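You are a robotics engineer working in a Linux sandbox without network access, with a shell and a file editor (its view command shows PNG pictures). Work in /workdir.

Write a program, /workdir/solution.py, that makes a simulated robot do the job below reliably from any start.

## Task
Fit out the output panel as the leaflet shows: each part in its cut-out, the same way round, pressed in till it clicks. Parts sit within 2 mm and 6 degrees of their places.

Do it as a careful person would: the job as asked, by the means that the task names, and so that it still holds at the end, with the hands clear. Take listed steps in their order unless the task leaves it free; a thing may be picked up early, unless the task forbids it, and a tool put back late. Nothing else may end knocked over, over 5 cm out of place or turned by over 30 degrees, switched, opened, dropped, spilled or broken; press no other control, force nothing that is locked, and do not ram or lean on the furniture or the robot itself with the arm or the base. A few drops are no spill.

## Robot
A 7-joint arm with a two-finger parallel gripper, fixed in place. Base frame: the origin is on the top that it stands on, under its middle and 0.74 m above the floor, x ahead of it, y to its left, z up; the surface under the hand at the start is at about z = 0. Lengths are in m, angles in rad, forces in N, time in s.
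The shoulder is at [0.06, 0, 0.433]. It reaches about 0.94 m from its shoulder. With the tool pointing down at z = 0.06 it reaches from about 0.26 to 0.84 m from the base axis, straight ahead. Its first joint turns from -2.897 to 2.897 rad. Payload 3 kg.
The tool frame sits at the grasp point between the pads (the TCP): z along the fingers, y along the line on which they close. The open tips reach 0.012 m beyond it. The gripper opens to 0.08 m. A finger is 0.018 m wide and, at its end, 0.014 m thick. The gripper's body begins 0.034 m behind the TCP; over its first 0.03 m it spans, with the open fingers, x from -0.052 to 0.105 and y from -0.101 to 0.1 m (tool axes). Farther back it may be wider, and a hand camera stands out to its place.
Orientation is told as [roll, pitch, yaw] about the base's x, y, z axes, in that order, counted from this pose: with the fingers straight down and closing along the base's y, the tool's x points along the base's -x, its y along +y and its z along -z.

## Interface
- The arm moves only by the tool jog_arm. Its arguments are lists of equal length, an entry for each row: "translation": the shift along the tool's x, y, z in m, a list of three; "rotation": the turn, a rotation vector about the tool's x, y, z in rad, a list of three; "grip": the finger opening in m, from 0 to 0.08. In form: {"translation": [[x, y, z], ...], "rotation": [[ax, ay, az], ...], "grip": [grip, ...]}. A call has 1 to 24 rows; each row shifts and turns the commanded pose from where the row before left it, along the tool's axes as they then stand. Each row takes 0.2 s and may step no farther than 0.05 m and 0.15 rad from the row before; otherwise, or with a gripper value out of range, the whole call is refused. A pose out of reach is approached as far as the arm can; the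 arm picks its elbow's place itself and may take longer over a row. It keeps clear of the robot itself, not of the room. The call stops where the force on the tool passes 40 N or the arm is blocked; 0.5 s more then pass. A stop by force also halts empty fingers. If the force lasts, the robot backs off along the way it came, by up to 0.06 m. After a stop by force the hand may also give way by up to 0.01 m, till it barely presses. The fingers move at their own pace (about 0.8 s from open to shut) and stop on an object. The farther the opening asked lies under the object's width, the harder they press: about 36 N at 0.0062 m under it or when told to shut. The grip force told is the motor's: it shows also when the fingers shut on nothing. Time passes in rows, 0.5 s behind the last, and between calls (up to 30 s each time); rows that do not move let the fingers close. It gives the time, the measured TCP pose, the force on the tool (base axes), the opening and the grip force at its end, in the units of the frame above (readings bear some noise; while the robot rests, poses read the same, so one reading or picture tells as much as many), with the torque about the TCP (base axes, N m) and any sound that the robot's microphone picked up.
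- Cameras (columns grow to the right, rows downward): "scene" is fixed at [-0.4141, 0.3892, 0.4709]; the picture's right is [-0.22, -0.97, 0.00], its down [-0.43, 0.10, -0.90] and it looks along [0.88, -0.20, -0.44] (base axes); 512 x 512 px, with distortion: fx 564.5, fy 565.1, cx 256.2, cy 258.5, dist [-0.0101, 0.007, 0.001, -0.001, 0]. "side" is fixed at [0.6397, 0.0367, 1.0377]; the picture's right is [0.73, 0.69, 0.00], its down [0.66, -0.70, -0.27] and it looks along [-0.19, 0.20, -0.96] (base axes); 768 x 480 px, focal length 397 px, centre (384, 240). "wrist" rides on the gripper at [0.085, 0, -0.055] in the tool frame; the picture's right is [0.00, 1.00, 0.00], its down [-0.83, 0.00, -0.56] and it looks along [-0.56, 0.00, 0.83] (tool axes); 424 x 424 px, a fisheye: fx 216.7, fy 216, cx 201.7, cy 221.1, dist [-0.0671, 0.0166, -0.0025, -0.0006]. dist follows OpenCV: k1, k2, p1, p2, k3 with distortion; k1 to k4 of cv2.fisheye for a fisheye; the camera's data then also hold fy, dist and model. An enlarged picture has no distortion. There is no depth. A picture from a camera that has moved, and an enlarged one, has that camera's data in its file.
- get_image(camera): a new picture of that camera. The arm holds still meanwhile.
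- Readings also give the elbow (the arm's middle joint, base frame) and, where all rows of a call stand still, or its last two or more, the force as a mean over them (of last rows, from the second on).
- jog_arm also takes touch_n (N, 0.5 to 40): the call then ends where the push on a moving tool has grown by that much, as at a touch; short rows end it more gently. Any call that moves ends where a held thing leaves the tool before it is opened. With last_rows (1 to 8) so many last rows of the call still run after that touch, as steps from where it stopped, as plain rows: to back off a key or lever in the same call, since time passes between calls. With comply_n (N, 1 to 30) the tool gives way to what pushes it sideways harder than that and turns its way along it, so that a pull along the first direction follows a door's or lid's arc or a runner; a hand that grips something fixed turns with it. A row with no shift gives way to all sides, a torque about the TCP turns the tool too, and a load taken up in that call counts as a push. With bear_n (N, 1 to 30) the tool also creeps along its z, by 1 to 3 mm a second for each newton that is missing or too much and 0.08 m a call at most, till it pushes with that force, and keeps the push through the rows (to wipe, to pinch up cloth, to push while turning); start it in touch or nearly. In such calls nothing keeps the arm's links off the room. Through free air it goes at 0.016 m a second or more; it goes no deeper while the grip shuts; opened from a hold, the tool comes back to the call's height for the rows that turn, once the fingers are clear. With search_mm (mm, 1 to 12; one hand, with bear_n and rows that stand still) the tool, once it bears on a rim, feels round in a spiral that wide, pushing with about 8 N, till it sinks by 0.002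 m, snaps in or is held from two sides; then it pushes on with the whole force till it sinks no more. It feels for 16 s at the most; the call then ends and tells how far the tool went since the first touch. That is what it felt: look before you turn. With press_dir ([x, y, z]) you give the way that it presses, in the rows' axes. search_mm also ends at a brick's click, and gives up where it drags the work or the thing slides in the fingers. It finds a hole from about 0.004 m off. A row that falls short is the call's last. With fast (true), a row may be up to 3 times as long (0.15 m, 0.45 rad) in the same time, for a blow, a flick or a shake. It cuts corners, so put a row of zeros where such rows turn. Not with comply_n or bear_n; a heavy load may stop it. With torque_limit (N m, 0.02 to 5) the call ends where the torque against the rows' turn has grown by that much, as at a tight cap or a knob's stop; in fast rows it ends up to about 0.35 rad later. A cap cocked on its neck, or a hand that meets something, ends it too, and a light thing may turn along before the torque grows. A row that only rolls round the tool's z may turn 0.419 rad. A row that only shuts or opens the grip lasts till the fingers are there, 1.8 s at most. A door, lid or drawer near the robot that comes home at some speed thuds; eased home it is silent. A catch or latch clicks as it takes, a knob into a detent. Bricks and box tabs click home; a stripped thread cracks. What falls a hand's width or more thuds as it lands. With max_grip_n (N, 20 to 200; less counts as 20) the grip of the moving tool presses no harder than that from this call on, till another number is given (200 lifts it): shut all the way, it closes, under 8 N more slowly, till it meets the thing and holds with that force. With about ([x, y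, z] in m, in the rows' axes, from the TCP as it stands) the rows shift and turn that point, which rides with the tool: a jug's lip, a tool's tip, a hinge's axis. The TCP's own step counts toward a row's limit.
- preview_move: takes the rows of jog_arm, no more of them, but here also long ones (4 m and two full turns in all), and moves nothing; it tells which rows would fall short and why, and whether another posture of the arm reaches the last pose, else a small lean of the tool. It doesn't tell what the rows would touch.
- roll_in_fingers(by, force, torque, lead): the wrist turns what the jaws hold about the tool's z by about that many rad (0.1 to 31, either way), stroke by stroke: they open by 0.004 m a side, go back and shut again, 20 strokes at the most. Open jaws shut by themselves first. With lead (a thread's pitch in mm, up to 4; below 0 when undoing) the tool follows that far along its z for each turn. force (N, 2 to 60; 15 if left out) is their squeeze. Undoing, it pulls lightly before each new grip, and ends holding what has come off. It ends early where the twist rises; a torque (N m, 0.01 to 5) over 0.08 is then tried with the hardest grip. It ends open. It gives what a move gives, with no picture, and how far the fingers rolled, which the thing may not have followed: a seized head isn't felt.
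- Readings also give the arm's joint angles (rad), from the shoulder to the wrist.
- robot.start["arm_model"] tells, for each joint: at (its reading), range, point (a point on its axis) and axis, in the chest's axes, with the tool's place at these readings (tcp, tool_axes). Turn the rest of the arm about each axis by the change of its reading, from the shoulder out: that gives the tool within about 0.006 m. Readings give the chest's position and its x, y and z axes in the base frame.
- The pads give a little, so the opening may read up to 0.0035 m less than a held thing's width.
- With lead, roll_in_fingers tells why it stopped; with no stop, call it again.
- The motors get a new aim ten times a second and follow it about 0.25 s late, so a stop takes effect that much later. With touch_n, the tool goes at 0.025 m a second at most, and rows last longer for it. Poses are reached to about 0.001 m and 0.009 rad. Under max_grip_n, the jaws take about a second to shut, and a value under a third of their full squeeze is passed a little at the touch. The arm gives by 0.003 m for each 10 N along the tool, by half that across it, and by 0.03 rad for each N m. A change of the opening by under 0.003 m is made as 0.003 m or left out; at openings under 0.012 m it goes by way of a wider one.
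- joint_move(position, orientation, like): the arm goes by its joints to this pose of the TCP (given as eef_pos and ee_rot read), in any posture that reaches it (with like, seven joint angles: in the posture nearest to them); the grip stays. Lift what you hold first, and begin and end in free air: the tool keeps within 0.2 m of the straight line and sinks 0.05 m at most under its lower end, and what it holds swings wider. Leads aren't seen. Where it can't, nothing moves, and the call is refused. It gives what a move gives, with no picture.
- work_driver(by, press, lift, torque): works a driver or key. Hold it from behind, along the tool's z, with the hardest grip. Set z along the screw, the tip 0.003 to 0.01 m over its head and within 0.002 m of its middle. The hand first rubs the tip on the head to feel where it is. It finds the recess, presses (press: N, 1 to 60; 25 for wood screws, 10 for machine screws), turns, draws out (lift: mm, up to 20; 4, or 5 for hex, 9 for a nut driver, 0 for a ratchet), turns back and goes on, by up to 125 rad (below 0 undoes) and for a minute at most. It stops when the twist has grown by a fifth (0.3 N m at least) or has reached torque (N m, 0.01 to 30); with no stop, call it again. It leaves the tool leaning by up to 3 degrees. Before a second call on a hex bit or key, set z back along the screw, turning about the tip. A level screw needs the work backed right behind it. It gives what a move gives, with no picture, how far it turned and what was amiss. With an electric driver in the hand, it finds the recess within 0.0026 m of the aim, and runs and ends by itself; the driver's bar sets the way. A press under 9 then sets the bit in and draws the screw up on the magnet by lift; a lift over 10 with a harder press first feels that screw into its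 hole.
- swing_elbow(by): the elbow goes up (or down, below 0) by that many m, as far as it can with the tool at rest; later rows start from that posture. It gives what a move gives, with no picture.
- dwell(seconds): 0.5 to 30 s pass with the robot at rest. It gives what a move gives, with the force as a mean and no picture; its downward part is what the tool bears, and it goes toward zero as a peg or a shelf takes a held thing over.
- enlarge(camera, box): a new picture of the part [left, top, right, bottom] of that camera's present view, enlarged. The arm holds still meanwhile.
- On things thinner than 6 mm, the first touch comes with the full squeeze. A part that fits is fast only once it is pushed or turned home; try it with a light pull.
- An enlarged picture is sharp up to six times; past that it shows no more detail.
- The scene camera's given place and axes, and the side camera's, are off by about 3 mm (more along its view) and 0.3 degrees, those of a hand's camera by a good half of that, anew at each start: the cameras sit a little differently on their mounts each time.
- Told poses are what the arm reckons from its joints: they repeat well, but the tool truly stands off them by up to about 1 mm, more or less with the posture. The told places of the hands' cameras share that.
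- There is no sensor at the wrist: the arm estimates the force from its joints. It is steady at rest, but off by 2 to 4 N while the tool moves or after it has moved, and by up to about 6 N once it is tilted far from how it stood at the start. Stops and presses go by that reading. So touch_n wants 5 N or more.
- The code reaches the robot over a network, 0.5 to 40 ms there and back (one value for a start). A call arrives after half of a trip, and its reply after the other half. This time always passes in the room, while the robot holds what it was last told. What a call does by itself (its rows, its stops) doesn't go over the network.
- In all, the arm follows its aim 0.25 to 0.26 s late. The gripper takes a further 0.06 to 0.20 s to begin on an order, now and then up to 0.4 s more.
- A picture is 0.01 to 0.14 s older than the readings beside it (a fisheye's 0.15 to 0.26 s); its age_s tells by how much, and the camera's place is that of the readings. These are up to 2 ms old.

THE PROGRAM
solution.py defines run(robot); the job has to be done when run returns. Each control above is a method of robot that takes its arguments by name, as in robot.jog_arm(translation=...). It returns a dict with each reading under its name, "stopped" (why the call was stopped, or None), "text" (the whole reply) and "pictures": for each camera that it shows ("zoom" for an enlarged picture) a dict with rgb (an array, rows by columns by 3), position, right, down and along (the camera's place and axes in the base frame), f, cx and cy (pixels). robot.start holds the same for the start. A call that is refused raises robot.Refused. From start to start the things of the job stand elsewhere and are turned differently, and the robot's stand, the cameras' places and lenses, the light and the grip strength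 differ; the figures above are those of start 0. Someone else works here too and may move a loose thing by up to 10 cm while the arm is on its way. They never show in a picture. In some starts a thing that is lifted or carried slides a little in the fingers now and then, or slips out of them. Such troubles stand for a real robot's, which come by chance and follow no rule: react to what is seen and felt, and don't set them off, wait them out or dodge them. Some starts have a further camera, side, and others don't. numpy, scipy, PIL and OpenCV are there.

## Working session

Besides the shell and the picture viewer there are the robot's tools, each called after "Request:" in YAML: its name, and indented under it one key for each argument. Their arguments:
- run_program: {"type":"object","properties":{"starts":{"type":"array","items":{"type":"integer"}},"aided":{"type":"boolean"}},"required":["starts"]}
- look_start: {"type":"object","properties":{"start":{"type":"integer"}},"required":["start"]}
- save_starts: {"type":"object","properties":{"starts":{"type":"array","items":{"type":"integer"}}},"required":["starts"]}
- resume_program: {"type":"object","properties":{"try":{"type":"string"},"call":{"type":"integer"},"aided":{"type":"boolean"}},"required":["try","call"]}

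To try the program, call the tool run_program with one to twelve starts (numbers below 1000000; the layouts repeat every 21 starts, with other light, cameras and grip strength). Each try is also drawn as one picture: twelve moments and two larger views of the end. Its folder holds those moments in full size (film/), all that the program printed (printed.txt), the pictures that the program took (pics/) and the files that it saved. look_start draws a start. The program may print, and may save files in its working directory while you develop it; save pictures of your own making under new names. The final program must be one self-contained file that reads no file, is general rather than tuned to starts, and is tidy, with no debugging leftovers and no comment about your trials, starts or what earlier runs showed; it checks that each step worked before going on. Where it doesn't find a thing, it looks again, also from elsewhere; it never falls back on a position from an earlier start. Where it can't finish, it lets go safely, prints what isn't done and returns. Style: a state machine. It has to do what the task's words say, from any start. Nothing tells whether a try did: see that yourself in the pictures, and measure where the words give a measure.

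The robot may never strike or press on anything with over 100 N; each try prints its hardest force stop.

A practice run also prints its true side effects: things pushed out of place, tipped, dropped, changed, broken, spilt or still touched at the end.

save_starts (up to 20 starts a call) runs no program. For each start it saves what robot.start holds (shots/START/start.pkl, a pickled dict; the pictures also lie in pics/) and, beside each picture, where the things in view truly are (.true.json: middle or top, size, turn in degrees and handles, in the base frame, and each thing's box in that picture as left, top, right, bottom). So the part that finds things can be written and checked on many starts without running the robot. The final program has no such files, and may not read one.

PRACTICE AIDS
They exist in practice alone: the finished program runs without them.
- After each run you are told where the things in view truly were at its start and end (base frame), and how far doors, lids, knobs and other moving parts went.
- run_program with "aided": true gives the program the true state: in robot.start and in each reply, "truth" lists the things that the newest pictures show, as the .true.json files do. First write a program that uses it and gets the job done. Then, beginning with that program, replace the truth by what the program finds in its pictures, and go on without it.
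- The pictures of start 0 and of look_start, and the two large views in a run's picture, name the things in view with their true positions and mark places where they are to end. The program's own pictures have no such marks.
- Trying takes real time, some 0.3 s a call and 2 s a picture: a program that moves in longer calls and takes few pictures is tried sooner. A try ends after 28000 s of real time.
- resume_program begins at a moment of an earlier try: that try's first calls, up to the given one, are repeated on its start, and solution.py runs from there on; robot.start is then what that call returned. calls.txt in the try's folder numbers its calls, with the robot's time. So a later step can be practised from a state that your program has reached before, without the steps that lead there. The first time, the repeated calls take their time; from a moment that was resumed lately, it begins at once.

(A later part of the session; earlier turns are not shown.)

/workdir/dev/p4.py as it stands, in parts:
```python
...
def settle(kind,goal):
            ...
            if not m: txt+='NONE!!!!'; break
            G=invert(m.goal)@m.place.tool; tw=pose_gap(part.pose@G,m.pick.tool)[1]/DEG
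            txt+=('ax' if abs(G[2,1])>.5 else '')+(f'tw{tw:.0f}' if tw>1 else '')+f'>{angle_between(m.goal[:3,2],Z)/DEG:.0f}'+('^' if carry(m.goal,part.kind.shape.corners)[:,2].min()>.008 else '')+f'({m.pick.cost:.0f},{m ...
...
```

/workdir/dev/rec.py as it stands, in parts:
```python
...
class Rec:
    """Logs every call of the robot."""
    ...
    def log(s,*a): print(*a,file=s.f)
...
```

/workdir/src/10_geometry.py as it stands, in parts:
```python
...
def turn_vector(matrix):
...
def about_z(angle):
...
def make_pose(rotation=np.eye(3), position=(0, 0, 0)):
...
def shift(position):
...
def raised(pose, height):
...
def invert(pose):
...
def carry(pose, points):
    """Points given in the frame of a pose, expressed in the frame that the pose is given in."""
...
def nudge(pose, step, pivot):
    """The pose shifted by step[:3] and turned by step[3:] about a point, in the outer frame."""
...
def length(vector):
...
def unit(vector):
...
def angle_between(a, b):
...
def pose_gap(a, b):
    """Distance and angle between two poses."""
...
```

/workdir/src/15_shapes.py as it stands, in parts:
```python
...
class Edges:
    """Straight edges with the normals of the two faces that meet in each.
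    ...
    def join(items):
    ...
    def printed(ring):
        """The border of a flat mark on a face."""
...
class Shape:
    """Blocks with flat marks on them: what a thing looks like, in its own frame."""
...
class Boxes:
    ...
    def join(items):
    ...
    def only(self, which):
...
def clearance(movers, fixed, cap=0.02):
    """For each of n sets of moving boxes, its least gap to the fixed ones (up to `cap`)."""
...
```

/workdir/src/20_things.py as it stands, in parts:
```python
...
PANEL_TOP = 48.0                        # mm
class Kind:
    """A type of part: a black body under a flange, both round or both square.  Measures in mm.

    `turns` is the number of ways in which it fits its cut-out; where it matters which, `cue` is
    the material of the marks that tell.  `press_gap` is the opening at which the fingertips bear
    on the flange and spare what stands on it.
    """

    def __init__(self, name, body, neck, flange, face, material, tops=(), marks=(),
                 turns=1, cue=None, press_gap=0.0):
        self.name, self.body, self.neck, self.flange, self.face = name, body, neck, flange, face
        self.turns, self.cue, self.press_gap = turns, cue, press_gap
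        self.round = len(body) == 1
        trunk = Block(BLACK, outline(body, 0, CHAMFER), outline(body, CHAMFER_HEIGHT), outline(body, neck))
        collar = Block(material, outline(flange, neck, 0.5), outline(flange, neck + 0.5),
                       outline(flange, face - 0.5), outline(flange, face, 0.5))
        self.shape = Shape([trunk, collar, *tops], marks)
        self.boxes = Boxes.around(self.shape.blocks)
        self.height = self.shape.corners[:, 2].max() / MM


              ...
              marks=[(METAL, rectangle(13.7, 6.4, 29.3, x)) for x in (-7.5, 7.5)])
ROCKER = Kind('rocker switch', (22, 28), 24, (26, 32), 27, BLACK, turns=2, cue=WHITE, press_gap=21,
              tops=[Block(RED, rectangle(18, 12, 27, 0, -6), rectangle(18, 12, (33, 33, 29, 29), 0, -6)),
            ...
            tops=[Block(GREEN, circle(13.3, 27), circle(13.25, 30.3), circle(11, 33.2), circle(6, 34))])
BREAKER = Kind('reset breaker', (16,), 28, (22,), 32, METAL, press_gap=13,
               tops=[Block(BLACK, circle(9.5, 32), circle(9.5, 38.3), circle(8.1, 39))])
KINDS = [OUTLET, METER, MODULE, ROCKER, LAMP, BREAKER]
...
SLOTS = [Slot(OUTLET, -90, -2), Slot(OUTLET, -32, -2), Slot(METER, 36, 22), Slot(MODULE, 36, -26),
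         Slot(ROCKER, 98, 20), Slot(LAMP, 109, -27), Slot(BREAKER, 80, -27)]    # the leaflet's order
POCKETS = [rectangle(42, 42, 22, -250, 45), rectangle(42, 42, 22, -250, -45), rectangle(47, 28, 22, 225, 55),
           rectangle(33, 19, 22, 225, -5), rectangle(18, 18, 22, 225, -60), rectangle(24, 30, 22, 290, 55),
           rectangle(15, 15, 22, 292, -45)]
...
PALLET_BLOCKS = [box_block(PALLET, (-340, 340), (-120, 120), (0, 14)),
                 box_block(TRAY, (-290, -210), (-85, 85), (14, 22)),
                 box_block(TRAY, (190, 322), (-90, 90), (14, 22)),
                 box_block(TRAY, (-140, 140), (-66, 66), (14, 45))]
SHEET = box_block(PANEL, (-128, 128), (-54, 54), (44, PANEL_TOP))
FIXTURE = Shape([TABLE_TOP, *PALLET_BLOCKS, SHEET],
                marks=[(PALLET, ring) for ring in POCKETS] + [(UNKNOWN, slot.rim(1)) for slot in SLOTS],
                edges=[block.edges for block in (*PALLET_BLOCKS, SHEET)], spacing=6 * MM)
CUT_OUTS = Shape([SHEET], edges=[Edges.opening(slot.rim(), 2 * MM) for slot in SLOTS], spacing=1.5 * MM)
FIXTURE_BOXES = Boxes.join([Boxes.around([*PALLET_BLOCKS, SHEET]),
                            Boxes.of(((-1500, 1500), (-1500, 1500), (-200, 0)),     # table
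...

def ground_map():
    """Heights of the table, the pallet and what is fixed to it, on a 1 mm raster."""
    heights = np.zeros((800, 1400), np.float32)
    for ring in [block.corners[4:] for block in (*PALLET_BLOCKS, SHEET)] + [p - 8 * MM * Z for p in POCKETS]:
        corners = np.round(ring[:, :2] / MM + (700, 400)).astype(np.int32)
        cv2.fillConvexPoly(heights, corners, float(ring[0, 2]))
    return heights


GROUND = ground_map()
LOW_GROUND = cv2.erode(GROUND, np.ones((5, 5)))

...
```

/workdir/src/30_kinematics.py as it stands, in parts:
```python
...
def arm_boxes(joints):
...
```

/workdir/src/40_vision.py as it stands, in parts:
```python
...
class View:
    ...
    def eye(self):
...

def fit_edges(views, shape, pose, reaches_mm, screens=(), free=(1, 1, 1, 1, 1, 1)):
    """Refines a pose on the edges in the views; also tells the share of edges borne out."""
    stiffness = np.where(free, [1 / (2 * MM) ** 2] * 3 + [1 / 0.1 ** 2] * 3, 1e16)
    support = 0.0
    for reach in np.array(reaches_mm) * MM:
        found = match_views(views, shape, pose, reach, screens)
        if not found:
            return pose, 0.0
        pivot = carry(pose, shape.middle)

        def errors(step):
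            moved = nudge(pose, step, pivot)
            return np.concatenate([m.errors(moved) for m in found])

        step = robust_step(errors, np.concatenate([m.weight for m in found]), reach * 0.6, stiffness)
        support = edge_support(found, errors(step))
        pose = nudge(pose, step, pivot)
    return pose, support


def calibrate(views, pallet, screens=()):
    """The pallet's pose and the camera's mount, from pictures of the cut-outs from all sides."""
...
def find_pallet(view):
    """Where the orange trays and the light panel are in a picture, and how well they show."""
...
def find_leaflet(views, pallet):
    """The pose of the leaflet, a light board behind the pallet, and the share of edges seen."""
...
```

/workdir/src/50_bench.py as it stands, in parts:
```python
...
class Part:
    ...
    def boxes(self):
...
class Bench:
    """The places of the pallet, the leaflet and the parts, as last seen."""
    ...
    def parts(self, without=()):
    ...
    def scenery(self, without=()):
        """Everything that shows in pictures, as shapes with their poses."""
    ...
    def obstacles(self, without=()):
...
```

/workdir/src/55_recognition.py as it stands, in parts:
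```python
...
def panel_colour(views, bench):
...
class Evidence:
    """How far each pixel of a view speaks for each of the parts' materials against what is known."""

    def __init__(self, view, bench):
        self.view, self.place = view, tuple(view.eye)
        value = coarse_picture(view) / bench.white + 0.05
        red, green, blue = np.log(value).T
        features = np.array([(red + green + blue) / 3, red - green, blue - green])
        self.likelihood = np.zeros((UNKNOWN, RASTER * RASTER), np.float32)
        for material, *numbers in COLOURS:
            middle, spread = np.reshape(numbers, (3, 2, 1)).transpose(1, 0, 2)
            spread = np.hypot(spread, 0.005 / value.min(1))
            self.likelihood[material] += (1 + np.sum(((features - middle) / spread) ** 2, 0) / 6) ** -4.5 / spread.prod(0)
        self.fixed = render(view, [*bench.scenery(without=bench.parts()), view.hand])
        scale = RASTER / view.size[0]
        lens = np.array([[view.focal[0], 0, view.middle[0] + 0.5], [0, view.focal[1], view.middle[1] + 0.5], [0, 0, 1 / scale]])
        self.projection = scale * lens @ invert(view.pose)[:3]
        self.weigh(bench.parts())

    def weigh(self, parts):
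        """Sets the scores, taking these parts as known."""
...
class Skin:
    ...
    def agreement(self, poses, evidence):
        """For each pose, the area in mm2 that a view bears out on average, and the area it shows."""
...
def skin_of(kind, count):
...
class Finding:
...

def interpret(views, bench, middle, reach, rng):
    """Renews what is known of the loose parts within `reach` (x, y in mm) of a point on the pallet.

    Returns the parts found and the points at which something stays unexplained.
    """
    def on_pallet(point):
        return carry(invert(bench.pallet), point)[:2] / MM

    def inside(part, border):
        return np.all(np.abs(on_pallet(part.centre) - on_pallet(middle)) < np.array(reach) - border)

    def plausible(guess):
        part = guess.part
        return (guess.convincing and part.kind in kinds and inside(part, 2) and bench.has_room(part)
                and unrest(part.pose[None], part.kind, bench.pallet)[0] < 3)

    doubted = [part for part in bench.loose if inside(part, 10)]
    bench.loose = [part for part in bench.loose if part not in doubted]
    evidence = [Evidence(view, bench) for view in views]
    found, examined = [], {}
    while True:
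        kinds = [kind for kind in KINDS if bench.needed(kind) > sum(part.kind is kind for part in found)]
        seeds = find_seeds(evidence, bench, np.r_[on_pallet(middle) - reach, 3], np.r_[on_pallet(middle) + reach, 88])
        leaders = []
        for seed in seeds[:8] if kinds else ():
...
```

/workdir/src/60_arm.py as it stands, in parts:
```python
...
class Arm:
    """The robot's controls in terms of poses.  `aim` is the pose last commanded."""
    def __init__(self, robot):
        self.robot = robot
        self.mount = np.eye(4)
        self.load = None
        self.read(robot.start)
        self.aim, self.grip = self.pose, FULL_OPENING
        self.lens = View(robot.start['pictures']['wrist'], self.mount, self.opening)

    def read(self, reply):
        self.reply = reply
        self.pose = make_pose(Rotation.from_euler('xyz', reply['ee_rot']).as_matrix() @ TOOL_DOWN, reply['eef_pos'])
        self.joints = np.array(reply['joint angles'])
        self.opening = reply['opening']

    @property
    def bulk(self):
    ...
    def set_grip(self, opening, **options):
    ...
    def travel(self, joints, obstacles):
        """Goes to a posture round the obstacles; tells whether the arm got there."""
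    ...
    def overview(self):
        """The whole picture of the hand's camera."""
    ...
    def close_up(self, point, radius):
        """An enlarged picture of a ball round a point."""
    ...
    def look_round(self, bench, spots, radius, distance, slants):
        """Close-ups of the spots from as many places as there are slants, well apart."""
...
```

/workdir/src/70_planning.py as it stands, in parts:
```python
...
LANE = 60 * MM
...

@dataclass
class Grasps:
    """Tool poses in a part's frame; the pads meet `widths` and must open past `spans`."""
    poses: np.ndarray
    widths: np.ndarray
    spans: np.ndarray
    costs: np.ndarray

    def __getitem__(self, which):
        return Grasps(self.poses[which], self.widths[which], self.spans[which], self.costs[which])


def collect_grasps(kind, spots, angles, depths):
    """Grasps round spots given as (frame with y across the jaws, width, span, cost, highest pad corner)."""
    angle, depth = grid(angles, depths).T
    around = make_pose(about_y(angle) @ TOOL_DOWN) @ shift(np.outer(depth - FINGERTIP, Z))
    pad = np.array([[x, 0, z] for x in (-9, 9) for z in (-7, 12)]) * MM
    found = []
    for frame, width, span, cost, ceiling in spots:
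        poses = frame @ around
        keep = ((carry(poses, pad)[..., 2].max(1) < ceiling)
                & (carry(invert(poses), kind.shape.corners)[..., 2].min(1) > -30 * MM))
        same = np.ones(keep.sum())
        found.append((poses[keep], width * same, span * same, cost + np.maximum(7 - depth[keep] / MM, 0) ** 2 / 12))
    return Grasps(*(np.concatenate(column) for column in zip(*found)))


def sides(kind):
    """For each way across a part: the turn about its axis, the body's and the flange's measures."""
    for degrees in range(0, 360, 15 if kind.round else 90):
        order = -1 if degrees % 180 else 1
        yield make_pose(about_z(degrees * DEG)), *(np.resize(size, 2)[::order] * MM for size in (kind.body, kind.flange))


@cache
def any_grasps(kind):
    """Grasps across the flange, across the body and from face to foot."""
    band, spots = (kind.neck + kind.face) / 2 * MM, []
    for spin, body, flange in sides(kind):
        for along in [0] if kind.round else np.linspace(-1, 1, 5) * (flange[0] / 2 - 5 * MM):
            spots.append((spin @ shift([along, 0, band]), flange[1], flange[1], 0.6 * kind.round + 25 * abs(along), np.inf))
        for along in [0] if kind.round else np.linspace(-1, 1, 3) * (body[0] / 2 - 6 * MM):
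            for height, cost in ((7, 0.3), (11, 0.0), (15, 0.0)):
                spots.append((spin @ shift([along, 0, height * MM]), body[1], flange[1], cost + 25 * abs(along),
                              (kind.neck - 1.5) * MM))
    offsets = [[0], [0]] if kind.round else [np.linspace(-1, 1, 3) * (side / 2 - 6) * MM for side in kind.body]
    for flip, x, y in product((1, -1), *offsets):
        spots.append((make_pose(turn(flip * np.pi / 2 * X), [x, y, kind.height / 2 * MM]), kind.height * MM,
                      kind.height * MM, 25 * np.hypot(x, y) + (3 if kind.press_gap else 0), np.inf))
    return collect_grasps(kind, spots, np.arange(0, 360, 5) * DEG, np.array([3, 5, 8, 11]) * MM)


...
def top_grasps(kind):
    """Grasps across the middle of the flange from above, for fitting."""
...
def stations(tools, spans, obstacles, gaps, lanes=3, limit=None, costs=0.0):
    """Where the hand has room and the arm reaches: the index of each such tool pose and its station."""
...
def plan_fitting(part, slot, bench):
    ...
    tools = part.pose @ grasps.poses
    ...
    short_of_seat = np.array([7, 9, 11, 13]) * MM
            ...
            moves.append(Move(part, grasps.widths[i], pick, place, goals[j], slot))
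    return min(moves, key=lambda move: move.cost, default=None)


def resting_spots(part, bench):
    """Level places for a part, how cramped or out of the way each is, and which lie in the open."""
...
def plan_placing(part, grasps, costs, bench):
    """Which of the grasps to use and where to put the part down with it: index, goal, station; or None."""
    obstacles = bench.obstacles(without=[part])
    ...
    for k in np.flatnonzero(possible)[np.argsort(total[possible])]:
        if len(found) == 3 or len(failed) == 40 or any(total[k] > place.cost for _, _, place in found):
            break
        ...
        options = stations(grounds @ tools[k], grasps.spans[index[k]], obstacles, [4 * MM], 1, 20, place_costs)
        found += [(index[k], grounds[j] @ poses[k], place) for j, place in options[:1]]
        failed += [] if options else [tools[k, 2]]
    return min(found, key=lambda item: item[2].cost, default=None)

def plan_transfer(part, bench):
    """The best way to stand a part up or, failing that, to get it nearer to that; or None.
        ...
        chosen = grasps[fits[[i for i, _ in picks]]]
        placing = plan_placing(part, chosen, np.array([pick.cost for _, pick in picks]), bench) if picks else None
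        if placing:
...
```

```bash
cd /workdir; for d in runs/010* runs/011* runs/012*; do echo $d $(grep -E "^(pallet|leaflet|cal)" $d/printed.txt | cut -c1-60| sed -E 's/([0-9]\.[0-9]{2})[0-9]+/\1/g' | tr '\n' ' '); done; ls runs/012_start5; cat runs/012_start5/printed.txt | tail -30 | cut -c1-250; cat dev/x2.py | head -80
```

```text
runs/010_start1 pallet 0.69 0.86 leaflet 0.72 cal 0.95 [-0.66 -0.45 2.38] [0.50 0.18 0
runs/010_start2 pallet 0.57 0.83 leaflet 0.52 cal 0.94 [ 2.52 -1.43 -1.4 ] [ 0.45 -0.18
runs/010_start21 pallet 0.67 0.86 leaflet 0.69 cal 0.94 [ 0.38 -1.28 0.66] [0.40 0.29 0
runs/010_start3 pallet 0.66 0.81 leaflet 0.55 cal 0.85 [-0.34 -2.65 -2.15] [0.45 0.24 0
runs/010_start4 pallet 0.69 0.79 leaflet 0.71 cal 0.89 [-0.37 -0.14 0.01] [ 0.49 -0.08
runs/010_start5 pallet 0.65 0.81 leaflet 0.0 cal 0.0 [0. 0. 0.] [ 0.18 0.45 -0. ]
runs/010_start6 pallet 0.70 0.81 leaflet 0.67 cal 0.90 [ 0.93 -0.18 1.09] [ 0.45 0.19
runs/010_start7 pallet 0.65 0.73 leaflet 0.56 cal 0.88 [ 1.88 -1.85 -1.81] [0.45 0.29 0
runs/010_start8 pallet 0.68 0.74 leaflet 0.59 cal 0.93 [ 0.16 -1.91 -1.11] [0.50 0.14 0
runs/010_start9 pallet 0.63 0.65 leaflet 0.53 cal 0.83 [1.75 0.20 0.83] [0.50 0.19 0.
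runs/011_start10 pallet 0.69 0.83 leaflet 0.66 cal 0.89 [-0.69 0.22 1.44] [0.45 0.29 0
runs/011_start11 pallet 0.58 0.81 leaflet 0.56 cal 0.77 [-0.07 -3.03 -0.25] [0.40 0.29 0.
runs/011_start13 pallet 0.72 0.86 leaflet 0.61 cal 0.89 [-0.77 -0.75 0.15 ] [ 0.24 -0.40
runs/011_start14 pallet 0.67 0.75 leaflet 0.74 cal 0.83 [0.56 0.07 0.38] [ 0.50 0.18 -0
runs/011_start15 pallet 0.57 0.84 leaflet 0.84 cal 0.89 [-0.03 -0.12 -1.00] [ 0.40 0.28
runs/011_start16 pallet 0.70 0.80 leaflet 0.69 cal 0.88 [ 1.07 -2.30 -3.79] [ 0.42 -0.08
runs/011_start17 pallet 0.60 0.82 leaflet 0.70 cal 0.91 [-0.34 -0.32 0.72] [0.30 0.28 0
runs/011_start18 pallet 0.67 0.77 leaflet 0.60 cal 0.94 [ 0.76 0.79 -2.52] [ 0.50 0.14
runs/011_start19 pallet 0.54 0.67 leaflet 0.65 cal 0.97 [-0.56 -1.11 -0.04] [0.40 0.29 0.
runs/011_start20 pallet 0.72 0.82 leaflet 0.57 cal 0.92 [ 0.52 -0.42 1.80] [0.40 0.29 0
runs/011_start5 pallet 0.65 0.81 leaflet 0.0 cal 0.0 [0. 0. 0.] [ 0.18 0.45 -0. ]
runs/012_start5 pallet 0.65 0.81 leaflet 0.0 cal 0.0 [0. 0. 0.] [ 0.18 0.45 -0. ]
calls.txt
data.pkl
film
film.png
log.txt
pics
printed.txt
solution.py
pallet 0.65069145 0.8171348716911914
leaflet 0.0
cal 0.0 [0. 0. 0.] [ 0.185  0.456 -0.   ]
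7 [0, 0, 0, 0, 0, 0, 0] 147.2639684677124
import sys,pickle,time; sys.path.insert(0,'/workdir/dev')
for f in ('00_head','10_geometry','40_arm','30_vision'): exec(open(f'/workdir/old/src0/{f}.py').read())
np.set_printoptions(suppress=True,precision=4,linewidth=150)
LOG=open('log.txt','w',buffering=1)
def log(*a): print(*a,file=LOG)
class A:
    def __init__(s,robot):
        s.robot=robot; s.take(robot.start); s.aim=s.pose; s.g=0.08; s.pics=[]; s.fish=View(robot.start['pictures']['wrist'])
    def take(s,r):
        s.r=r; s.pose=make_pose(Rotation.from_euler('xyz',r['ee_rot']).as_matrix()@TOOL_DOWN,r['eef_pos']); s.q=np.array(r['joint angles'])
    def rep(s,tag):
        r=s.r; extra={k:v for k,v in r.items() if k not in('text','pictures','truth','time_s','eef_pos','ee_rot','wrist_force','wrist_torque','opening','grasp_force','joint angles','elbow','chest position','chest axes',"joints allow a turn about the tool's z of") and v is not None}
        log(tag,r['time_s'],r['eef_pos'],'err',np.round((s.pose[:3,3]-s.aim[:3,3])*1e3,1),np.round(turn_vector(s.pose[:3,:3]@s.aim[:3,:3].T),3),'F',r['wrist_force'],'op',r['opening'],r['grasp_force'],extra)
    def line(s,G,g=None,step=0.04,hold=0,**kw):
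        if g is not None: s.g=g
        d,a=pose_gap(s.aim,G); n=int(max(1,np.ceil(d/step),np.ceil(a/0.14))); rv=turn_vector(s.aim[:3,:3].T@G[:3,:3])/n
        T=[((s.aim[:3,:3]@turn(rv*i)).T@(G[:3,3]-s.aim[:3,3])/n).tolist() for i in range(n)]+[[0,0,0]]*hold; Q=[rv.tolist()]*n+[[0,0,0]]*hold
        for i in range(0,len(T),24):
            s.take(s.robot.jog_arm(translation=T[i:i+24],rotation=Q[i:i+24],grip=[s.g]*len(T[i:i+24]),**kw))
            if s.r['stopped']: break
        s.aim=G; s.rep('line')
        if s.r['stopped'] or 'bear_n' in kw: s.aim=s.pose
    def swing(s,G,like=None):
        if like is None:
            Q=postures(G[None])[0]; c=awkwardness(Q)+0.05*np.sum((Q-s.q)**2,1); like=Q[np.nanargmin(c)]
        t=time.time(); q0=s.q
        try: s.take(s.robot.joint_move(position=G[:3,3].tolist(),orientation=Rotation.from_matrix(G[:3,:3]@TOOL_DOWN).as_euler('xyz').tolist(),like=like.tolist()))
        except s.robot.Refused as e: log('REFUSED',e); return False
        s.aim=G; s.rep('swing'); log('    real',round(time.time()-t,2),'maxdq',np.abs(like-q0).max().round(2),'like',like,'got-like',s.q-like); return True
    def settle(s,t=0.5): s.take(s.robot.dwell(seconds=t))
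    def look(s,P,rad,tag=None):
        f=s.fish; f.pose=s.pose@CAMERA_IN_TOOL; u=f.project(np.array(P)); h=max(20,rad/length(P-f.eye)*f.focal[0])
        r=s.robot.enlarge(camera='wrist',box=[int(x) for x in np.clip([u[0]-h,u[1]-h,u[0]+h,u[1]+h],0,424)]); p=r['pictures']['zoom']; p['tag']=tag; p['reading']={k:v for k,v in s.r.items() if k!='pictures'}; p['truth']=r.get('truth'); s.pics.append(p); pickle.dump(s.pics,open('log.pkl','wb')); return p
def down(yaw,p,pitch=0): return make_pose(turn(Z*yaw*DEG)@TOOL_DOWN@turn(Y*pitch*DEG),p)
```

```bash
cd /workdir; python - <<'EOF'
import re
def sub(f,a,b,n=1):
    s=open(f).read(); assert s.count(a)>=1,(f,a); open(f,'w').write(s.replace(a,b) if n==0 else s.replace(a,b,n))
# things: ledge instead of press gap, panel edges
f='src/20_things.py'
sub(f,'''`press_gap` is the opening at which the fingertips bear
    on the flange and spare what stands on it.''','''Where a control stands on the flange, `ledge` is how far
    the fingertips may reach in from its rim to press the part home.''')
sub(f,'turns=1, cue=None, press_gap=0.0):','turns=1, cue=None, ledge=np.inf):')
sub(f,'self.turns, self.cue, self.press_gap = turns, cue, press_gap','self.turns, self.cue, self.ledge = turns, cue, ledge')
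sub(f,'press_gap=21','ledge=2.3'); sub(f,'press_gap=13','ledge=4.0')
sub(f,"FIXTURE_BOXES = Boxes","PANEL_EDGES = Shape([SHEET], edges=[CUT_OUTS.edges, Edges.printed(SHEET.corners[4:])], spacing=1.5 * MM)\nFIXTURE_BOXES = Boxes")
sub(f,'''LOW_GROUND = cv2.erode(GROUND, np.ones((5, 5)))''','''LOW_GROUND = cv2.erode(ground_map([slot.rim() - 30 * MM * Z for slot in SLOTS]), np.ones((5, 5)))''')
sub(f,'def ground_map():','def ground_map(holes=()):')
sub(f,'''    for ring in [block.corners[4:] for block in (*PALLET_BLOCKS, SHEET)] + [p - 8 * MM * Z for p in POCKETS]:''','''    for ring in (*(block.corners[4:] for block in (*PALLET_BLOCKS, SHEET)), *(p - 8 * MM * Z for p in POCKETS), *holes):''')
f='src/40_vision.py'
sub(f,'''def fit_edges(views, shape, pose, reaches_mm, screens=(), free=(1, 1, 1, 1, 1, 1)):
    """Refines a pose on the edges in the views; also tells the share of edges borne out."""''','''def fit_edges(views, shape, pose, reaches_mm, screens=(), free=(1, 1, 1, 1, 1, 1), axes=np.eye(3)):
    """Refines a pose on the edges in the views; also tells the share of edges borne out.

    `free` tells along and about which of the `axes` the pose may change.
    """
    basis = np.kron(np.eye(2), axes)''')
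sub(f,"            moved = nudge(pose, step, pivot)\n","            moved = nudge(pose, basis @ step, pivot)\n")
sub(f,"        pose = nudge(pose, step, pivot)\n","        pose = nudge(pose, basis @ step, pivot)\n")
f='src/60_arm.py'
sub(f,'''        self.load = None
''','''        self.load = None
        self.snaps = 0
''')
sub(f,'''        self.opening = reply['opening']
''','''        self.opening = reply['opening']
        self.snaps += any(sound in str(reply.get('heard')) for sound in ('snap', 'click'))
''')
f='src/70_planning.py'
sub(f,"(3 if kind.press_gap else 0)","3 * np.isfinite(kind.ledge)")
s=open(f).read()
a=s.index('@dataclass\nclass Move:'); b=s.index('def resting_spots')
s=s[:a]+'''@dataclass
class Placing:
    """Where a held part is to be let go: in a slot or, if there is none, at a better place."""
    station: Station
    goal: np.ndarray
    slot: Slot = None


@dataclass
class Move:
    """How a part is taken and where it goes; `grasp` holds just one."""
    grasp: Grasps
    pick: Station
    placing: Placing

    @property
    def cost(self):
        return self.pick.cost + self.placing.station.cost


def plan_seating(part, grasp, slot, bench):
    """The best way to set a part that is held by this grasp into its cut-out, or None."""
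    kind = part.kind
    yaws = np.arange(24) * 15 * DEG if kind.round else np.arange(kind.turns if kind.cue is None else 1) * np.pi
    seats = bench.pallet @ slot.seat @ make_pose(about_z(yaws))
    short_of_seat = np.array([7, 9, 11, 13, 15]) * MM
    goals = raised(seats[:, None], short_of_seat).reshape(-1, 4, 4)
    costs = np.tile(150 * short_of_seat, len(seats)) + 0.2 * angle_between(goals[:, :3, 0], part.pose[:3, 0])
    options = stations(goals @ grasp.poses[0], grasp.spans, bench.obstacles(without=[part]), [3.5 * MM], 1, costs=costs)
    return next((Placing(station, goals[i], slot) for i, station in options), None)


def plan_fitting(part, slot, bench):
    """The best way to take an upright part from above and set it into its cut-out, or None."""
    grasps = top_grasps(part.kind)
    tools = part.pose @ grasps.poses
    picks = stations(tools, grasps.spans, bench.obstacles(without=[part]), (6 * MM, 3.5 * MM, 2 * MM), 1,
                     costs=6 * angle_between(tools[:, :3, 2], -Z))
    moves = [Move(grasps[[i]], pick, plan_seating(part, grasps[[i]], slot, bench)) for i, pick in picks[:8]]
    return min((move for move in moves if move.placing), key=lambda move: move.cost, default=None)


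'''+s[b:]
s=s.replace('''    """Which of the grasps to use and where to put the part down with it: index, goal, station; or None."""''','''    """Which of the grasps to use, and where to put the part down with it (None if there is no way)."""''')
s=s.replace("any(total[k] > place.cost for _, _, place in found)","any(total[k] > placing.station.cost for _, placing in found)")
s=s.replace("found += [(index[k], grounds[j] @ poses[k], place) for j, place in options[:1]]","found += [(index[k], Placing(station, grounds[j] @ poses[k])) for j, station in options[:1]]")
s=s.replace("return min(found, key=lambda item: item[2].cost, default=None)","return min(found, key=lambda item: item[1].station.cost, default=(0, None))")
a=s.index("        placing = plan_placing(part, chosen"); b=s.index("    return min(moves, key=lambda move: move.cost, default=None)",a)
s=s[:a]+'''        i, placing = plan_placing(part, chosen, np.array([pick.cost for _, pick in picks]), bench) if picks else (0, None)
        if placing:
            placing.station.cost -= picks[i][1].cost
            moves.append(Move(chosen[[i]], picks[i][1], placing))
'''+s[b:]
open(f,'w').write(s)
sub('dev/p4.py',"G=invert(m.goal)@m.place.tool;","m.goal=m.placing.goal; m.place=m.placing.station; G=invert(m.goal)@m.place.tool;")
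EOF
cat > src/80_job.py <<'EOF'
# ---------------------------------------------------------------------------------------------
# The job
# ---------------------------------------------------------------------------------------------

GRIP_FORCE = 30.0
HOVER = 2.5 * MM            # of a part's foot over the panel, while it is lined up
PICKS_PER_PART = 14
REGIONS = [(-250, 0), (270, 0), (10, -130), (10, 130), (-300, -250), (300, -250), (-480, 0), (480, 0)]


class Stuck(Exception):
    """The job cannot go on."""


def squared(hold, grasp):
    """A part's pose in the tool's frame once the jaws have turned it square and centred it."""
    pad = carry(hold @ grasp, 5 * MM * Z)
    across = hold[:3, :3] @ grasp[:3, 1]
    step = np.r_[0, -pad[1], 0, unit(np.cross(across, Y)) * angle_between(across, Y)]
    return nudge(hold, step, pad)


class Job:
    """A state machine: each state is a method that does one step, checks it and returns the next."""

    def __init__(self, robot):
        self.arm = Arm(robot)
        self.rng = np.random.default_rng(0)
        self.bench = None
        self.hints, self.regions, self.sweeps = [], list(REGIONS), 0
        self.part = self.move = self.hold = None
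        self.picks = self.retries = self.snaps = 0
        self.awkward = []

    def run(self):
        state = self.rise
        while state:
            try:
                state = state()
            except (Stuck, self.arm.robot.Refused) as reason:
                print(f'Cannot go on: {reason}')
                state = None if state == self.let_go else self.let_go
        self.report()

    @property
    def slot(self):
        """The next cut-out in the leaflet's order."""
        return next((slot for slot in SLOTS if self.bench is None or slot not in self.bench.fitted), None)

    # --- Finding the way about -------------------------------------------------------------------

    def rise(self):
        """Lifts the hand for a wide view and brings the arm away from the post on its stand."""
        arm = self.arm
        arm.grip = 0.0
        arm.line(raised(arm.pose, max(0.02, 0.38 - arm.pose[2, 3])), 0.04)
        for _ in range(8):
            if clearance(arm_boxes(arm.joints[None]), STAND_BOXES.only([-1]), 0.08)[0] > 0.07:
                break
            arm.line(nudge(arm.aim, np.r_[0, 0, 0, 0, 0, -0.15 * np.sign(arm.joints[0])], SHOULDER), 0.04)
        return self.locate_pallet

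    def locate_pallet(self):
        arm = self.arm
        for heading in (None, 0.0, 0.8, -0.8):
            if heading is not None:
                arm.travel(np.array([heading, -0.2, 0, 2.2, 0, 1.15, 0]), STAND_BOXES)
            view = arm.overview()
            pallet, score = find_pallet(view)
            pallet, support = fit_edges([view], FIXTURE, pallet, (10, 7, 5, 4), free=(1, 1, 0, 0, 0, 1))
            if score > 0.3 and support > 0.45:
                self.bench = Bench(pallet)
                return self.locate_leaflet
        raise Stuck('the panel is nowhere to be seen')

    def locate_leaflet(self):
        """Finds the board that the leaflet stands on, so as to keep clear of it."""
        bench, views = self.bench, []
        for slants in ((20, 20), (35, 5)):
            views += self.arm.look_round(bench, [bench.point(x, 200, 80) for x in (-130, 130)], 0.2, 0.48, slants)
            leaflet, support = find_leaflet(views, bench.pallet)
            if support > 0.35:
                bench.leaflet = leaflet
                break
        return self.measure_panel

    def measure_panel(self):
        bench, views = self.bench, []
        for _ in range(2):
            views += self.arm.look_round(bench, [bench.point(x, 0, PANEL_TOP) for x in (-60, 70)], 0.065, 0.22, (35, 5, 48, 20))
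            pallet, mount, support = calibrate(views, bench.pallet)
            if support > 0.55:
                bench.pallet, self.arm.mount = pallet, mount
                bench.white = panel_colour(views, bench)
                return self.choose
        raise Stuck('the cut-outs of the panel cannot be made out')

    # --- Finding the parts -----------------------------------------------------------------------

    def choose(self):
        """Decides which part to deal with next."""
        bench, slot = self.bench, self.slot
        if slot is None:
            return self.final_check
        options = [part for part in bench.loose if part.kind is slot.kind]
        if not options or any(map(bench.missing, KINDS)) and (self.hints or self.regions):
            return self.search
        self.part = min(options, key=lambda part: part.tilt)
        return self.inspect

    def search(self):
        """Looks for missing parts: closely where something was noticed, else over the next region."""
        bench = self.bench
        if self.hints:
            self.look_closely(self.hints.pop(0))
        elif self.regions:
            x, y = self.regions.pop(0)
            tiles = [bench.point(x + i, y + j, 15) for i in (-90, 90) for j in (-100, 100)]
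            slants = (35, 5, 48) if self.sweeps else (20, 20, 35)
            views = self.arm.look_round(bench, tiles, 0.12, 0.38, slants)
            self.hints = interpret(views, bench, bench.point(x, y, 0), (200, 220), self.rng)[1][:6]
        elif self.sweeps < 2:
            self.regions, self.sweeps = list(REGIONS), self.sweeps + 1
        else:
            raise Stuck(f'no {self.slot.kind.name} can be found')
        return self.choose

    def look_closely(self, point, slants=(35, 35, 35)):
        views = self.arm.look_round(self.bench, [point], 0.05, 0.19, slants)
        return interpret(views, self.bench, point, (45, 45), self.rng)[0]

    def inspect(self):
        """Measures just how the chosen part lies."""
        kind, point = self.part.kind, self.part.centre
        for slants in ((35, 35, 35), (5, 20, 48, 48)):
            found = [part for part in self.look_closely(point, slants) if part.kind is kind]
            if found:
                self.part = min(found, key=lambda part: length(part.centre - point))
                if self.part.facing_known or self.part.tilt > 5 * DEG:
                    return self.plan
        return self.plan if found else self.lose(point)

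    def lose(self, point):
        """Forgets a part that is no longer where it was, and has it looked for round a point."""
        if self.part in self.bench.loose:
            self.bench.loose.remove(self.part)
        self.arm.load = self.hold = None
        self.count_pick()
        self.hints, self.sweeps = [], 0
        self.regions = [carry(invert(self.bench.pallet), point)[:2] / MM, *REGIONS]
        return self.choose

    def count_pick(self):
        self.picks += 1
        if self.picks > PICKS_PER_PART:
            raise Stuck(f'too many tries at the {self.slot.kind.name}')

    # --- Taking a part ---------------------------------------------------------------------------

    def plan(self):
        """Plans to fit the part or to stand it up; if it is hemmed in, turns to a neighbour first."""
        bench, part, slot = self.bench, self.part, self.slot
        self.count_pick()
        ready = part.kind is slot.kind and part.tilt < 5 * DEG and part.facing_known
        self.move = (plan_fitting(part, slot, bench) if ready else None) or plan_transfer(part, bench)
        if self.move:
            return self.reach
        self.awkward.append(part.centre)
        others = [other for other in bench.loose if length(other.centre - self.awkward[0]) < 0.12
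                  and all(length(other.centre - point) > 8 * MM for point in self.awkward)]
        if not others:
            raise Stuck(f'the hand cannot get at the {slot.kind.name}')
        self.part = min(others, key=lambda other: length(other.centre - self.awkward[0]))
        return self.inspect

    def glance(self):
        """A picture of the part from where the hand is."""
        self.arm.settle()
        return self.arm.close_up(self.part.centre, self.part.kind.shape.radius + 12 * MM)

    def still_there(self, views, free):
        """Checks the part against the newest view and refines its pose on all of them."""
        bench, part = self.bench, self.part
        evidence = Evidence(views[-1], bench, without=[part])
        area, shown = skin_of(part.kind, 400).agreement(part.pose[None], [evidence])
        pose, support = fit_edges(views, part.kind.shape, part.pose, (2.5, 1.5, 1, 0.7), bench.scenery([part]), free)
        if area[0] < 0.25 * shown[0] - 10:
            return False
        if support > 0.35 and pose_gap(pose, part.pose)[0] < 4 * MM:
            part.pose = pose
        return True

    def reach(self):
        """Brings the open jaws round the part."""
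        arm, part, pick = self.arm, self.part, self.move.pick
        planned = part.centre
        arm.set_grip(pick.opening)
        if not arm.travel(pick.joints, self.bench.obstacles()):
            return self.inspect
        views = [self.glance()]
        if not self.still_there(views, (1, 1, 1, 0, 0, 0)):
            return self.inspect
        correction = shift((part.centre - planned) * [1, 1, 0])
        arm.line(correction @ shift((pick.tool - pick.mouth)[:3, 3] / 4) @ pick.mouth)
        if (arm.line(correction @ pick.tool, 5 * MM, touch_n=10) or pose_gap(arm.pose, pick.tool)[0] < 4 * MM) \
                and self.still_there(views + [self.glance()], (1, 1, 1, 1, 1, 1)):
            return self.grip
        return self.withdraw

    def withdraw(self):
        """Takes the open hand back from the part."""
        self.arm.set_grip(self.move.pick.opening)
        self.arm.line(self.move.pick.mouth)
        return self.inspect

    def grip(self):
        """Closes the jaws and lifts the part."""
        arm, part, grasp = self.arm, self.part, self.move.grasp
        hold = squared(invert(arm.pose) @ part.pose, grasp.poses[0])
        arm.set_grip(0, max_grip_n=GRIP_FORCE)
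        if not -3.5 * MM < arm.opening - grasp.widths[0] < 2 * MM:
            return self.withdraw
        self.hold, self.awkward, self.retries = hold, [], 0
        if not arm.line(self.move.pick.mouth, 5 * MM, touch_n=15) and self.holding:
            arm.line(raised(arm.pose, LANE / 2), 5 * MM)
        return self.carry_over

    # --- Carrying it -----------------------------------------------------------------------------

    @property
    def holding(self):
        return self.arm.opening > 6 * MM

    def measure_hold(self):
        """Sees how the part sits in the jaws; tells how far it has slid and turned."""
        arm, part, before = self.arm, self.part, self.hold
        part.pose = arm.pose @ self.hold
        view = self.glance()
        part.pose = find_in_hand(view, part, arm.pose @ self.hold, self.bench)
        self.hold = invert(arm.pose) @ part.pose
        arm.load = part.kind.boxes.at(self.hold)
        return pose_gap(before, self.hold)

    def carry_over(self):
        """Takes the part to the mouth of the lane that leads to its goal."""
        arm, bench, part, move = self.arm, self.bench, self.part, self.move
        for arrived in (False, True, True, True):
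            if not self.holding:
                return self.lose(arm.pose[:3, 3])
            self.measure_hold()
            slid, turned = pose_gap(invert(self.hold), move.grasp.poses[0])
            if slid > 1.5 * MM or turned > 4 * DEG:
                move.grasp.poses[0] = invert(self.hold)
                slot = move.placing.slot
                move.placing = (slot and plan_seating(part, move.grasp, slot, bench)
                                or plan_placing(part, move.grasp, np.zeros(1), bench)[1] or move.placing)
            if pose_gap(arm.pose, move.placing.station.mouth)[0] < 5 * MM and \
                    pose_gap(arm.pose, move.placing.station.mouth)[1] < 3 * DEG:
                self.snaps = arm.snaps
                return self.line_up if move.placing.slot else self.set_down
            arm.travel(move.placing.station.joints, bench.obstacles(without=[part]))
        raise Stuck(f'the {part.kind.name} cannot be carried to its place')

    def set_down(self):
        """Lowers the part till it touches, and lets it go."""
        arm, placing = self.arm, self.move.placing
        tool = placing.goal @ invert(self.hold)
        if arm.line(raised(tool, 4 * MM), 5 * MM, touch_n=10):
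            arm.line(raised(tool, -3 * MM), 0.7 * MM, touch_n=5)
        if not self.holding:
            return self.lose(arm.pose[:3, 3])
        self.part.pose = arm.pose @ self.hold
        self.release(placing.station)
        arm.line(placing.station.mouth)
        return self.inspect if self.part.kind is self.slot.kind else self.choose

    def release(self, station):
        self.arm.aim = self.arm.pose
        self.arm.set_grip(station.opening)
        self.arm.load = self.hold = None

    # --- Fitting it ------------------------------------------------------------------------------

    def line_up(self):
        """Holds the part just over its cut-out, going by pictures that show both."""
        arm, bench, part, placing = self.arm, self.bench, self.part, self.move.placing
        rim = bench.point(placing.slot.x, placing.slot.y, PANEL_TOP)
        on_pallet = invert(bench.pallet) @ placing.goal
        on_pallet[2, 3] = PANEL_TOP * MM + HOVER
        pallet, views = bench.pallet, []
        for _ in range(4):
            part.pose = arm.pose @ self.hold
            views.append(arm.close_up(rim, 0.06))
            found, support = fit_edges(views[-1:], PANEL_EDGES, pallet, (2, 1.2, 0.7, 0.5),
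                                       [(p.kind.shape, p.pose) for p in bench.parts()], (1, 1, 1, 0, 0, 1))
            if support > 0.4:
                pallet = found
            self.target = pallet @ on_pallet
            off, askew = pose_gap(part.pose, self.target)
            if length((part.pose - self.target)[:2, 3]) < 0.7 * MM and off < 2 * MM and askew < 1.5 * DEG:
                break
            lag = (arm.aim - arm.pose)[:3, 3] if len(views) > 1 else 0 * Z
            arm.line(shift(lag) @ self.target @ invert(self.hold), 5 * MM, touch_n=10)
            if not self.holding:
                return self.lose(arm.pose[:3, 3])
            slid, turned = self.measure_hold()
            if slid > 3 * MM or turned > 6 * DEG:
                return self.back_off
        return self.insert

    def back_off(self):
        """Lifts the part off the panel again, for a new start."""
        self.count_pick()
        self.arm.line(raised(self.arm.pose, 40 * MM))
        return self.carry_over

    def insert(self):
        """Lowers the part into the cut-out, and lets go only once it is well inside."""
        arm, placing = self.arm, self.move.placing
        tool = self.target @ invert(self.hold)
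        rim = tool[2, 3] - HOVER
        depth = (invert(self.bench.pallet) @ placing.goal)[2, 3] - PANEL_TOP * MM - HOVER
        arm.line(raised(tool, depth), 1.2 * MM, touch_n=12)
        if not self.holding:
            return self.lose(arm.pose[:3, 3])
        if arm.pose[2, 3] > rim - 5 * MM:
            return self.back_off
        self.release(placing.station)
        self.tool, self.retries = raised(tool, -HOVER - self.part.kind.neck * MM), 0
        return self.press

    def press(self):
        """Pushes the part home with the fingertips, sparing any control on it."""
        arm, kind = self.arm, self.part.kind
        seat = raised(self.target, -HOVER - kind.neck * MM)
        top = carry(seat, (kind.face if np.isfinite(kind.ledge) else kind.height) * MM * Z)
        lean = self.tool[2, 0]
        tip = np.array([-6.5 * MM * np.clip(lean / (3 * DEG), -1, 1), 0, FINGERTIP])
        tool = make_pose(self.tool[:3, :3], top - self.tool[:3, :3] @ tip)
        arm.line(raised(arm.pose, 22 * MM))
        arm.set_grip(self.move.grasp.widths[0] - 2 * min(kind.ledge * MM, FULL_OPENING))
        arm.line(raised(tool, arm.pose[2, 3] - tool[2, 3]))
        if arm.line(raised(tool, 4 * MM), 5 * MM, touch_n=10) or True:
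            arm.line(raised(tool, -14 * MM), 1.5 * MM, touch_n=min(30 + 4 * self.retries, 38))
        self.standing_proud = arm.pose[2, 3] - tool[2, 3]
        arm.line(raised(tool, 45 * MM))
        return self.verify

    def sits_right(self, slot, views):
        """Whether the views show a part seated in this slot, the right way round."""
        kind, seat = slot.kind, self.bench.pallet @ slot.seat
        screens = [(SHEET_SCREEN, self.bench.pallet)]
        pose, support = fit_edges(views, kind.shape, seat, (2, 1.2, 0.7), screens, (1, 1, 0, 0, 0, not kind.round))
        off, askew = pose_gap(pose, seat)
        return support > 0.3 and off < 2 * MM and askew < 4 * DEG

    def verify(self):
        """Checks that the part has clicked and sits in its place."""
        bench, part, slot = self.bench, self.part, self.move.placing.slot
        part.pose = bench.pallet @ slot.seat
        seated = self.sits_right(slot, [self.glance()])
        if self.arm.snaps > self.snaps:
            bench.loose.remove(part)
            bench.fitted[slot] = part
            self.picks = 0
            print(f'Fitted: {slot.kind.name}')
            return self.choose
        self.retries += 1
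        if self.retries < 3 and (seated or abs(self.standing_proud) < 4 * MM):
            return self.press
        return self.inspect

    # --- Ending ----------------------------------------------------------------------------------

    def final_check(self):
        bench = self.bench
        views = self.arm.look_round(bench, [bench.point(x, 0, PANEL_TOP) for x in (-60, 70)], 0.065, 0.25, (35, 20))
        for slot in SLOTS:
            if not self.sits_right(slot, views):
                del bench.fitted[slot]
        return None

    def let_go(self):
        """Puts down whatever the hand holds and lifts it clear."""
        arm = self.arm
        if self.hold is not None and self.holding:
            arm.line(raised(arm.pose, -arm.pose[2, 3]), 3 * MM, touch_n=6)
            arm.set_grip(arm.opening + 10 * MM)
        arm.line(raised(arm.pose, 0.08), 5 * MM, touch_n=10)
        return None

    def report(self):
        left = [slot.kind.name for slot in SLOTS if self.bench is None or slot not in self.bench.fitted]
        print(f'Not fitted: {", ".join(left)}' if left else 'All parts are fitted and have clicked home.')


def run(robot):
    Job(robot).run()
EOF
python - <<'EOF'
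def sub(f,a,b):
    s=open(f).read(); assert s.count(a)==1,(f,a); open(f,'w').write(s.replace(a,b))
f='/workdir/src/55_recognition.py'
sub(f,"    def __init__(self, view, bench):\n","    def __init__(self, view, bench, without=()):\n")
sub(f,"        self.weigh(bench.parts())\n\n    def weigh","        self.weigh(bench.parts(without))\n\n    def weigh")
sub(f,"    doubted = [part","    if len({tuple(view.eye) for view in views}) < 2:\n        return [], []\n    doubted = [part")
open(f,'a').write('''

def find_in_hand(view, part, expected, bench):
    """The pose of a held part, which may have slid or swung between the pads."""
    shape, axes = part.kind.shape, view.tool[:3, :3]
    level, level_support = fit_edges([view], shape, expected, (2, 1.2, 0.7, 0.5), (), (1, 1, 0, 0, 1, 0), axes)
    pose, support = fit_edges([view], shape, level, (2, 1.2, 0.7, 0.5), (), (1, 1, 1, 0, 1, 0), axes)
    return level
''')
sub('/workdir/src/20_things.py',"FIXTURE_BOXES = Boxes","SHEET_SCREEN = Shape([SHEET], spacing=1.0)\nFIXTURE_BOXES = Boxes")
EOF
cat > dev/live.py <<'EOF'
"""Runs the job from src with logging."""
import lib, pickle, traceback, copy
from lib import *
from rec import Rec
def raw(x):
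    if isinstance(x,View): d=dict(x.__dict__); d['_tones']={}; d.pop('hand',None); return ('view',d)
    if isinstance(x,Part): return ('part',x.kind.name,x.pose.copy())
    if isinstance(x,Bench): return dict(pallet=x.pallet,leaflet=x.leaflet,white=x.white,loose=[raw(p) for p in x.loose],fitted=[(SLOTS.index(s),p.pose) for s,p in x.fitted.items()])
    if isinstance(x,dict): return {k:raw(v) for k,v in x.items()}
    if isinstance(x,(list,tuple)): return [raw(v) for v in x]
    return x
def go(robot,keep=('find_in_hand','still_there','sits_right','panel'),stop_after=None):
    R=Rec(robot); job=lib.Job(R); out=open('rec.pkl','wb'); cur=['']; trail=[]
    def dump(tag,**kw):
        if tag in keep: pickle.dump(dict(tag=tag,n=R.n,state=cur[0],bench=raw(job.bench),**raw(kw)),out); out.flush()
    def pp(p):
        c=carry(invert(job.bench.pallet),p.centre)/MM; return f'{p.kind.name.split()[-1]}({c[0]:.1f},{c[1]:.1f},{c[2]:.1f} t{p.tilt/DEG:.0f}{"" if p.facing_known else "?"})'
    def delta(a,b,frame): # b relative to a in frame axes: mm, deg
        return np.r_[(b[:3,3]-a[:3,3])@frame/MM, turn_vector(b[:3,:3]@a[:3,:3].T)@frame/DEG].round(2)
    fe=lib.fit_edges
    def fit_edges(views,shape,pose,reaches,screens=(),free=(1,)*6,axes=np.eye(3)):
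        p,s=fe(views,shape,pose,reaches,screens,free,axes)
        if cur[0] not in('search','inspect'):
            M=shift(shape.middle) if shape.radius<0.1 else shift([job.slot.x*MM,job.slot.y*MM,.048]) if job.slot and job.bench and shape is PANEL_EDGES else np.eye(4)
            R.log(f'     fit {"panel" if shape.radius>.1 else "part"} n={len(views)} free={"".join(str(int(f)) for f in free)} d={delta(pose@M,p@M,views[-1].tool[:3,:3])} sup={s:.2f}')
            if shape is PANEL_EDGES: dump('panel',views=views,pose=pose,got=p)
        return p,s
    lib.fit_edges=fit_edges
    it=lib.interpret
    def interpret(views,bench,middle,reach,rng):
        dump('interpret',views=views,middle=middle,reach=reach); t=time.time()
        f,left=it(views,bench,middle,reach,rng); R.log('     found',len(views),'views',[pp(p) for p in f],'left',[(carry(invert(bench.pallet),x)/MM).round() for x in left],f'{time.time()-t:.1f}s'); return f,left
    lib.interpret=interpret
    fh=lib.find_in_hand
    def find_in_hand(view,part,expected,bench):
        p=fh(view,part,expected,bench); dump('find_in_hand',view=view,kind=part.kind.name,expected=expected,got=p); return p
    lib.find_in_hand=find_in_hand
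    st=job.still_there
    def still_there(views,free):
        before=job.part.pose; dump('still_there',views=views,part=job.part)
        area,shown=skin_of(job.part.kind,400).agreement(before[None],[Evidence(views[-1],job.bench,[job.part])])
        r=st(views,free); R.log(f'     still_there {r} {area[0]:.0f}/{shown[0]:.0f}'); return r
    job.still_there=still_there
    sr=job.sits_right
    def sits_right(slot,views):
        r=sr(slot,views); dump('sits_right',views=views,slot=SLOTS.index(slot)); R.log('     sits_right',slot.kind.name,r); return r
    job.sits_right=sits_right
    ln=job.arm.line
    def line(goal,*a,**k):
        r=ln(goal,*a,**k); R.log(f'        line ok={r} err={delta(goal,job.arm.pose,np.eye(3))}'); return r
    job.arm.line=line
    def wrap(name):
        f=getattr(job,name)
        def g():
            cur[0]=name; R.log(f'== {name} real={time.time()-R.t0:.0f} #{R.n}',pp(job.part) if job.part else '')
            if name=='plan': dump('plan',part=job.part)
            if name=='reach':
                m=job.move; G=m.grasp.poses[0]; T=m.pick.tool; Q=m.placing.station.tool
                txt=('F' if m.placing.slot else 'T')+f'{job.part.tilt/DEG:.0f}'
                trail.append(job.part.kind.name.split()[-1][:3]+txt)
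                R.log(f'     move {txt} w={m.grasp.widths[0]/MM:.0f} open={m.pick.opening/MM:.0f} at={(G[:3,3]/MM).round()} tw={pose_gap(job.part.pose@G,T)[1]/DEG:.0f} tilt {angle_between(T[:3,2],-Z)/DEG:.0f}->{angle_between(Q[:3,2],-Z)/DEG:.0f} lean {angle_between(m.placing.goal[:3,2],Z)/DEG:.0f} to {(carry(invert(job.bench.pallet),m.placing.goal[:3,3])/MM).round()} cost {m.pick.cost:.1f}+{m.placing.station.cost:.1f} lane={unit((m.pick.mouth-T)[:3,3]).round(1)}')
            if name in('withdraw','back_off','let_go'): trail.append(name.upper())
            if stop_after and name=='choose' and len(job.bench.fitted)>=stop_after: return None
            return f()
        g.__name__=name; setattr(job,name,g)
    for name in STATES: wrap(name)
    lo=job.lose
    def lose(p): trail.append('LOSE@'+cur[0]); R.log('     LOSE'); return lo(p)
    job.lose=lose
    try: job.run()
    except Exception: R.log(traceback.format_exc()); print(traceback.format_exc()[-600:])
    R.log('TRAIL',' '.join(trail),f'real={time.time()-R.t0:.0f} calls={R.n} fitted={len(job.bench.fitted) if job.bench else 0}')
    print(' '.join(trail),f'real={time.time()-R.t0:.0f}')
import re
_src=open('/workdir/src/80_job.py').read()
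STATES=[n for n in re.findall(r'(?<!@property)\n    def (\w+)\(self\):',_src) if n not in('run','report','count_pick','glance','measure_hold')]
EOF
cat > solution.py <<'EOF'
import sys; sys.path.insert(0,'/workdir/dev')
import live
def run(robot): live.go(robot,keep=('find_in_hand','still_there','sits_right','panel','plan','interpret'))
EOF
cd dev; export OMP_NUM_THREADS=1; python -c "
import live; print(live.STATES)"; python p4.py '[4,6]'; df -h /workdir | tail -1
```

```text
['rise', 'locate_pallet', 'locate_leaflet', 'measure_panel', 'choose', 'search', 'inspect', 'plan', 'reach', 'withdraw', 'grip', 'carry_over', 'set_down', 'line_up', 'back_off', 'insert', 'press', 'verify', 'final_check', 'let_go']
4 out0:F2 | out0:F2 | met82:>82(0,3) >0(1,1) F2 | mod83:>0(3,1) F2 | swi0:F2 | lam86:axtw16>86(6,4) tw7>0(4,2) F2 | bre83:>4^(2,8) F2 4
6 out0:F2 | out0:F4 | met1:F2 | mod83:tw30>0(9,2) F2 | swi84:tw15>4(6,3) F2 | lam85:>85(3,4) tw6>0^(4,2) F2 | bre85:ax>85(6,4) >0(3,1) F2 5
/dev/vda        252G  2.8G   79G   4% /
```

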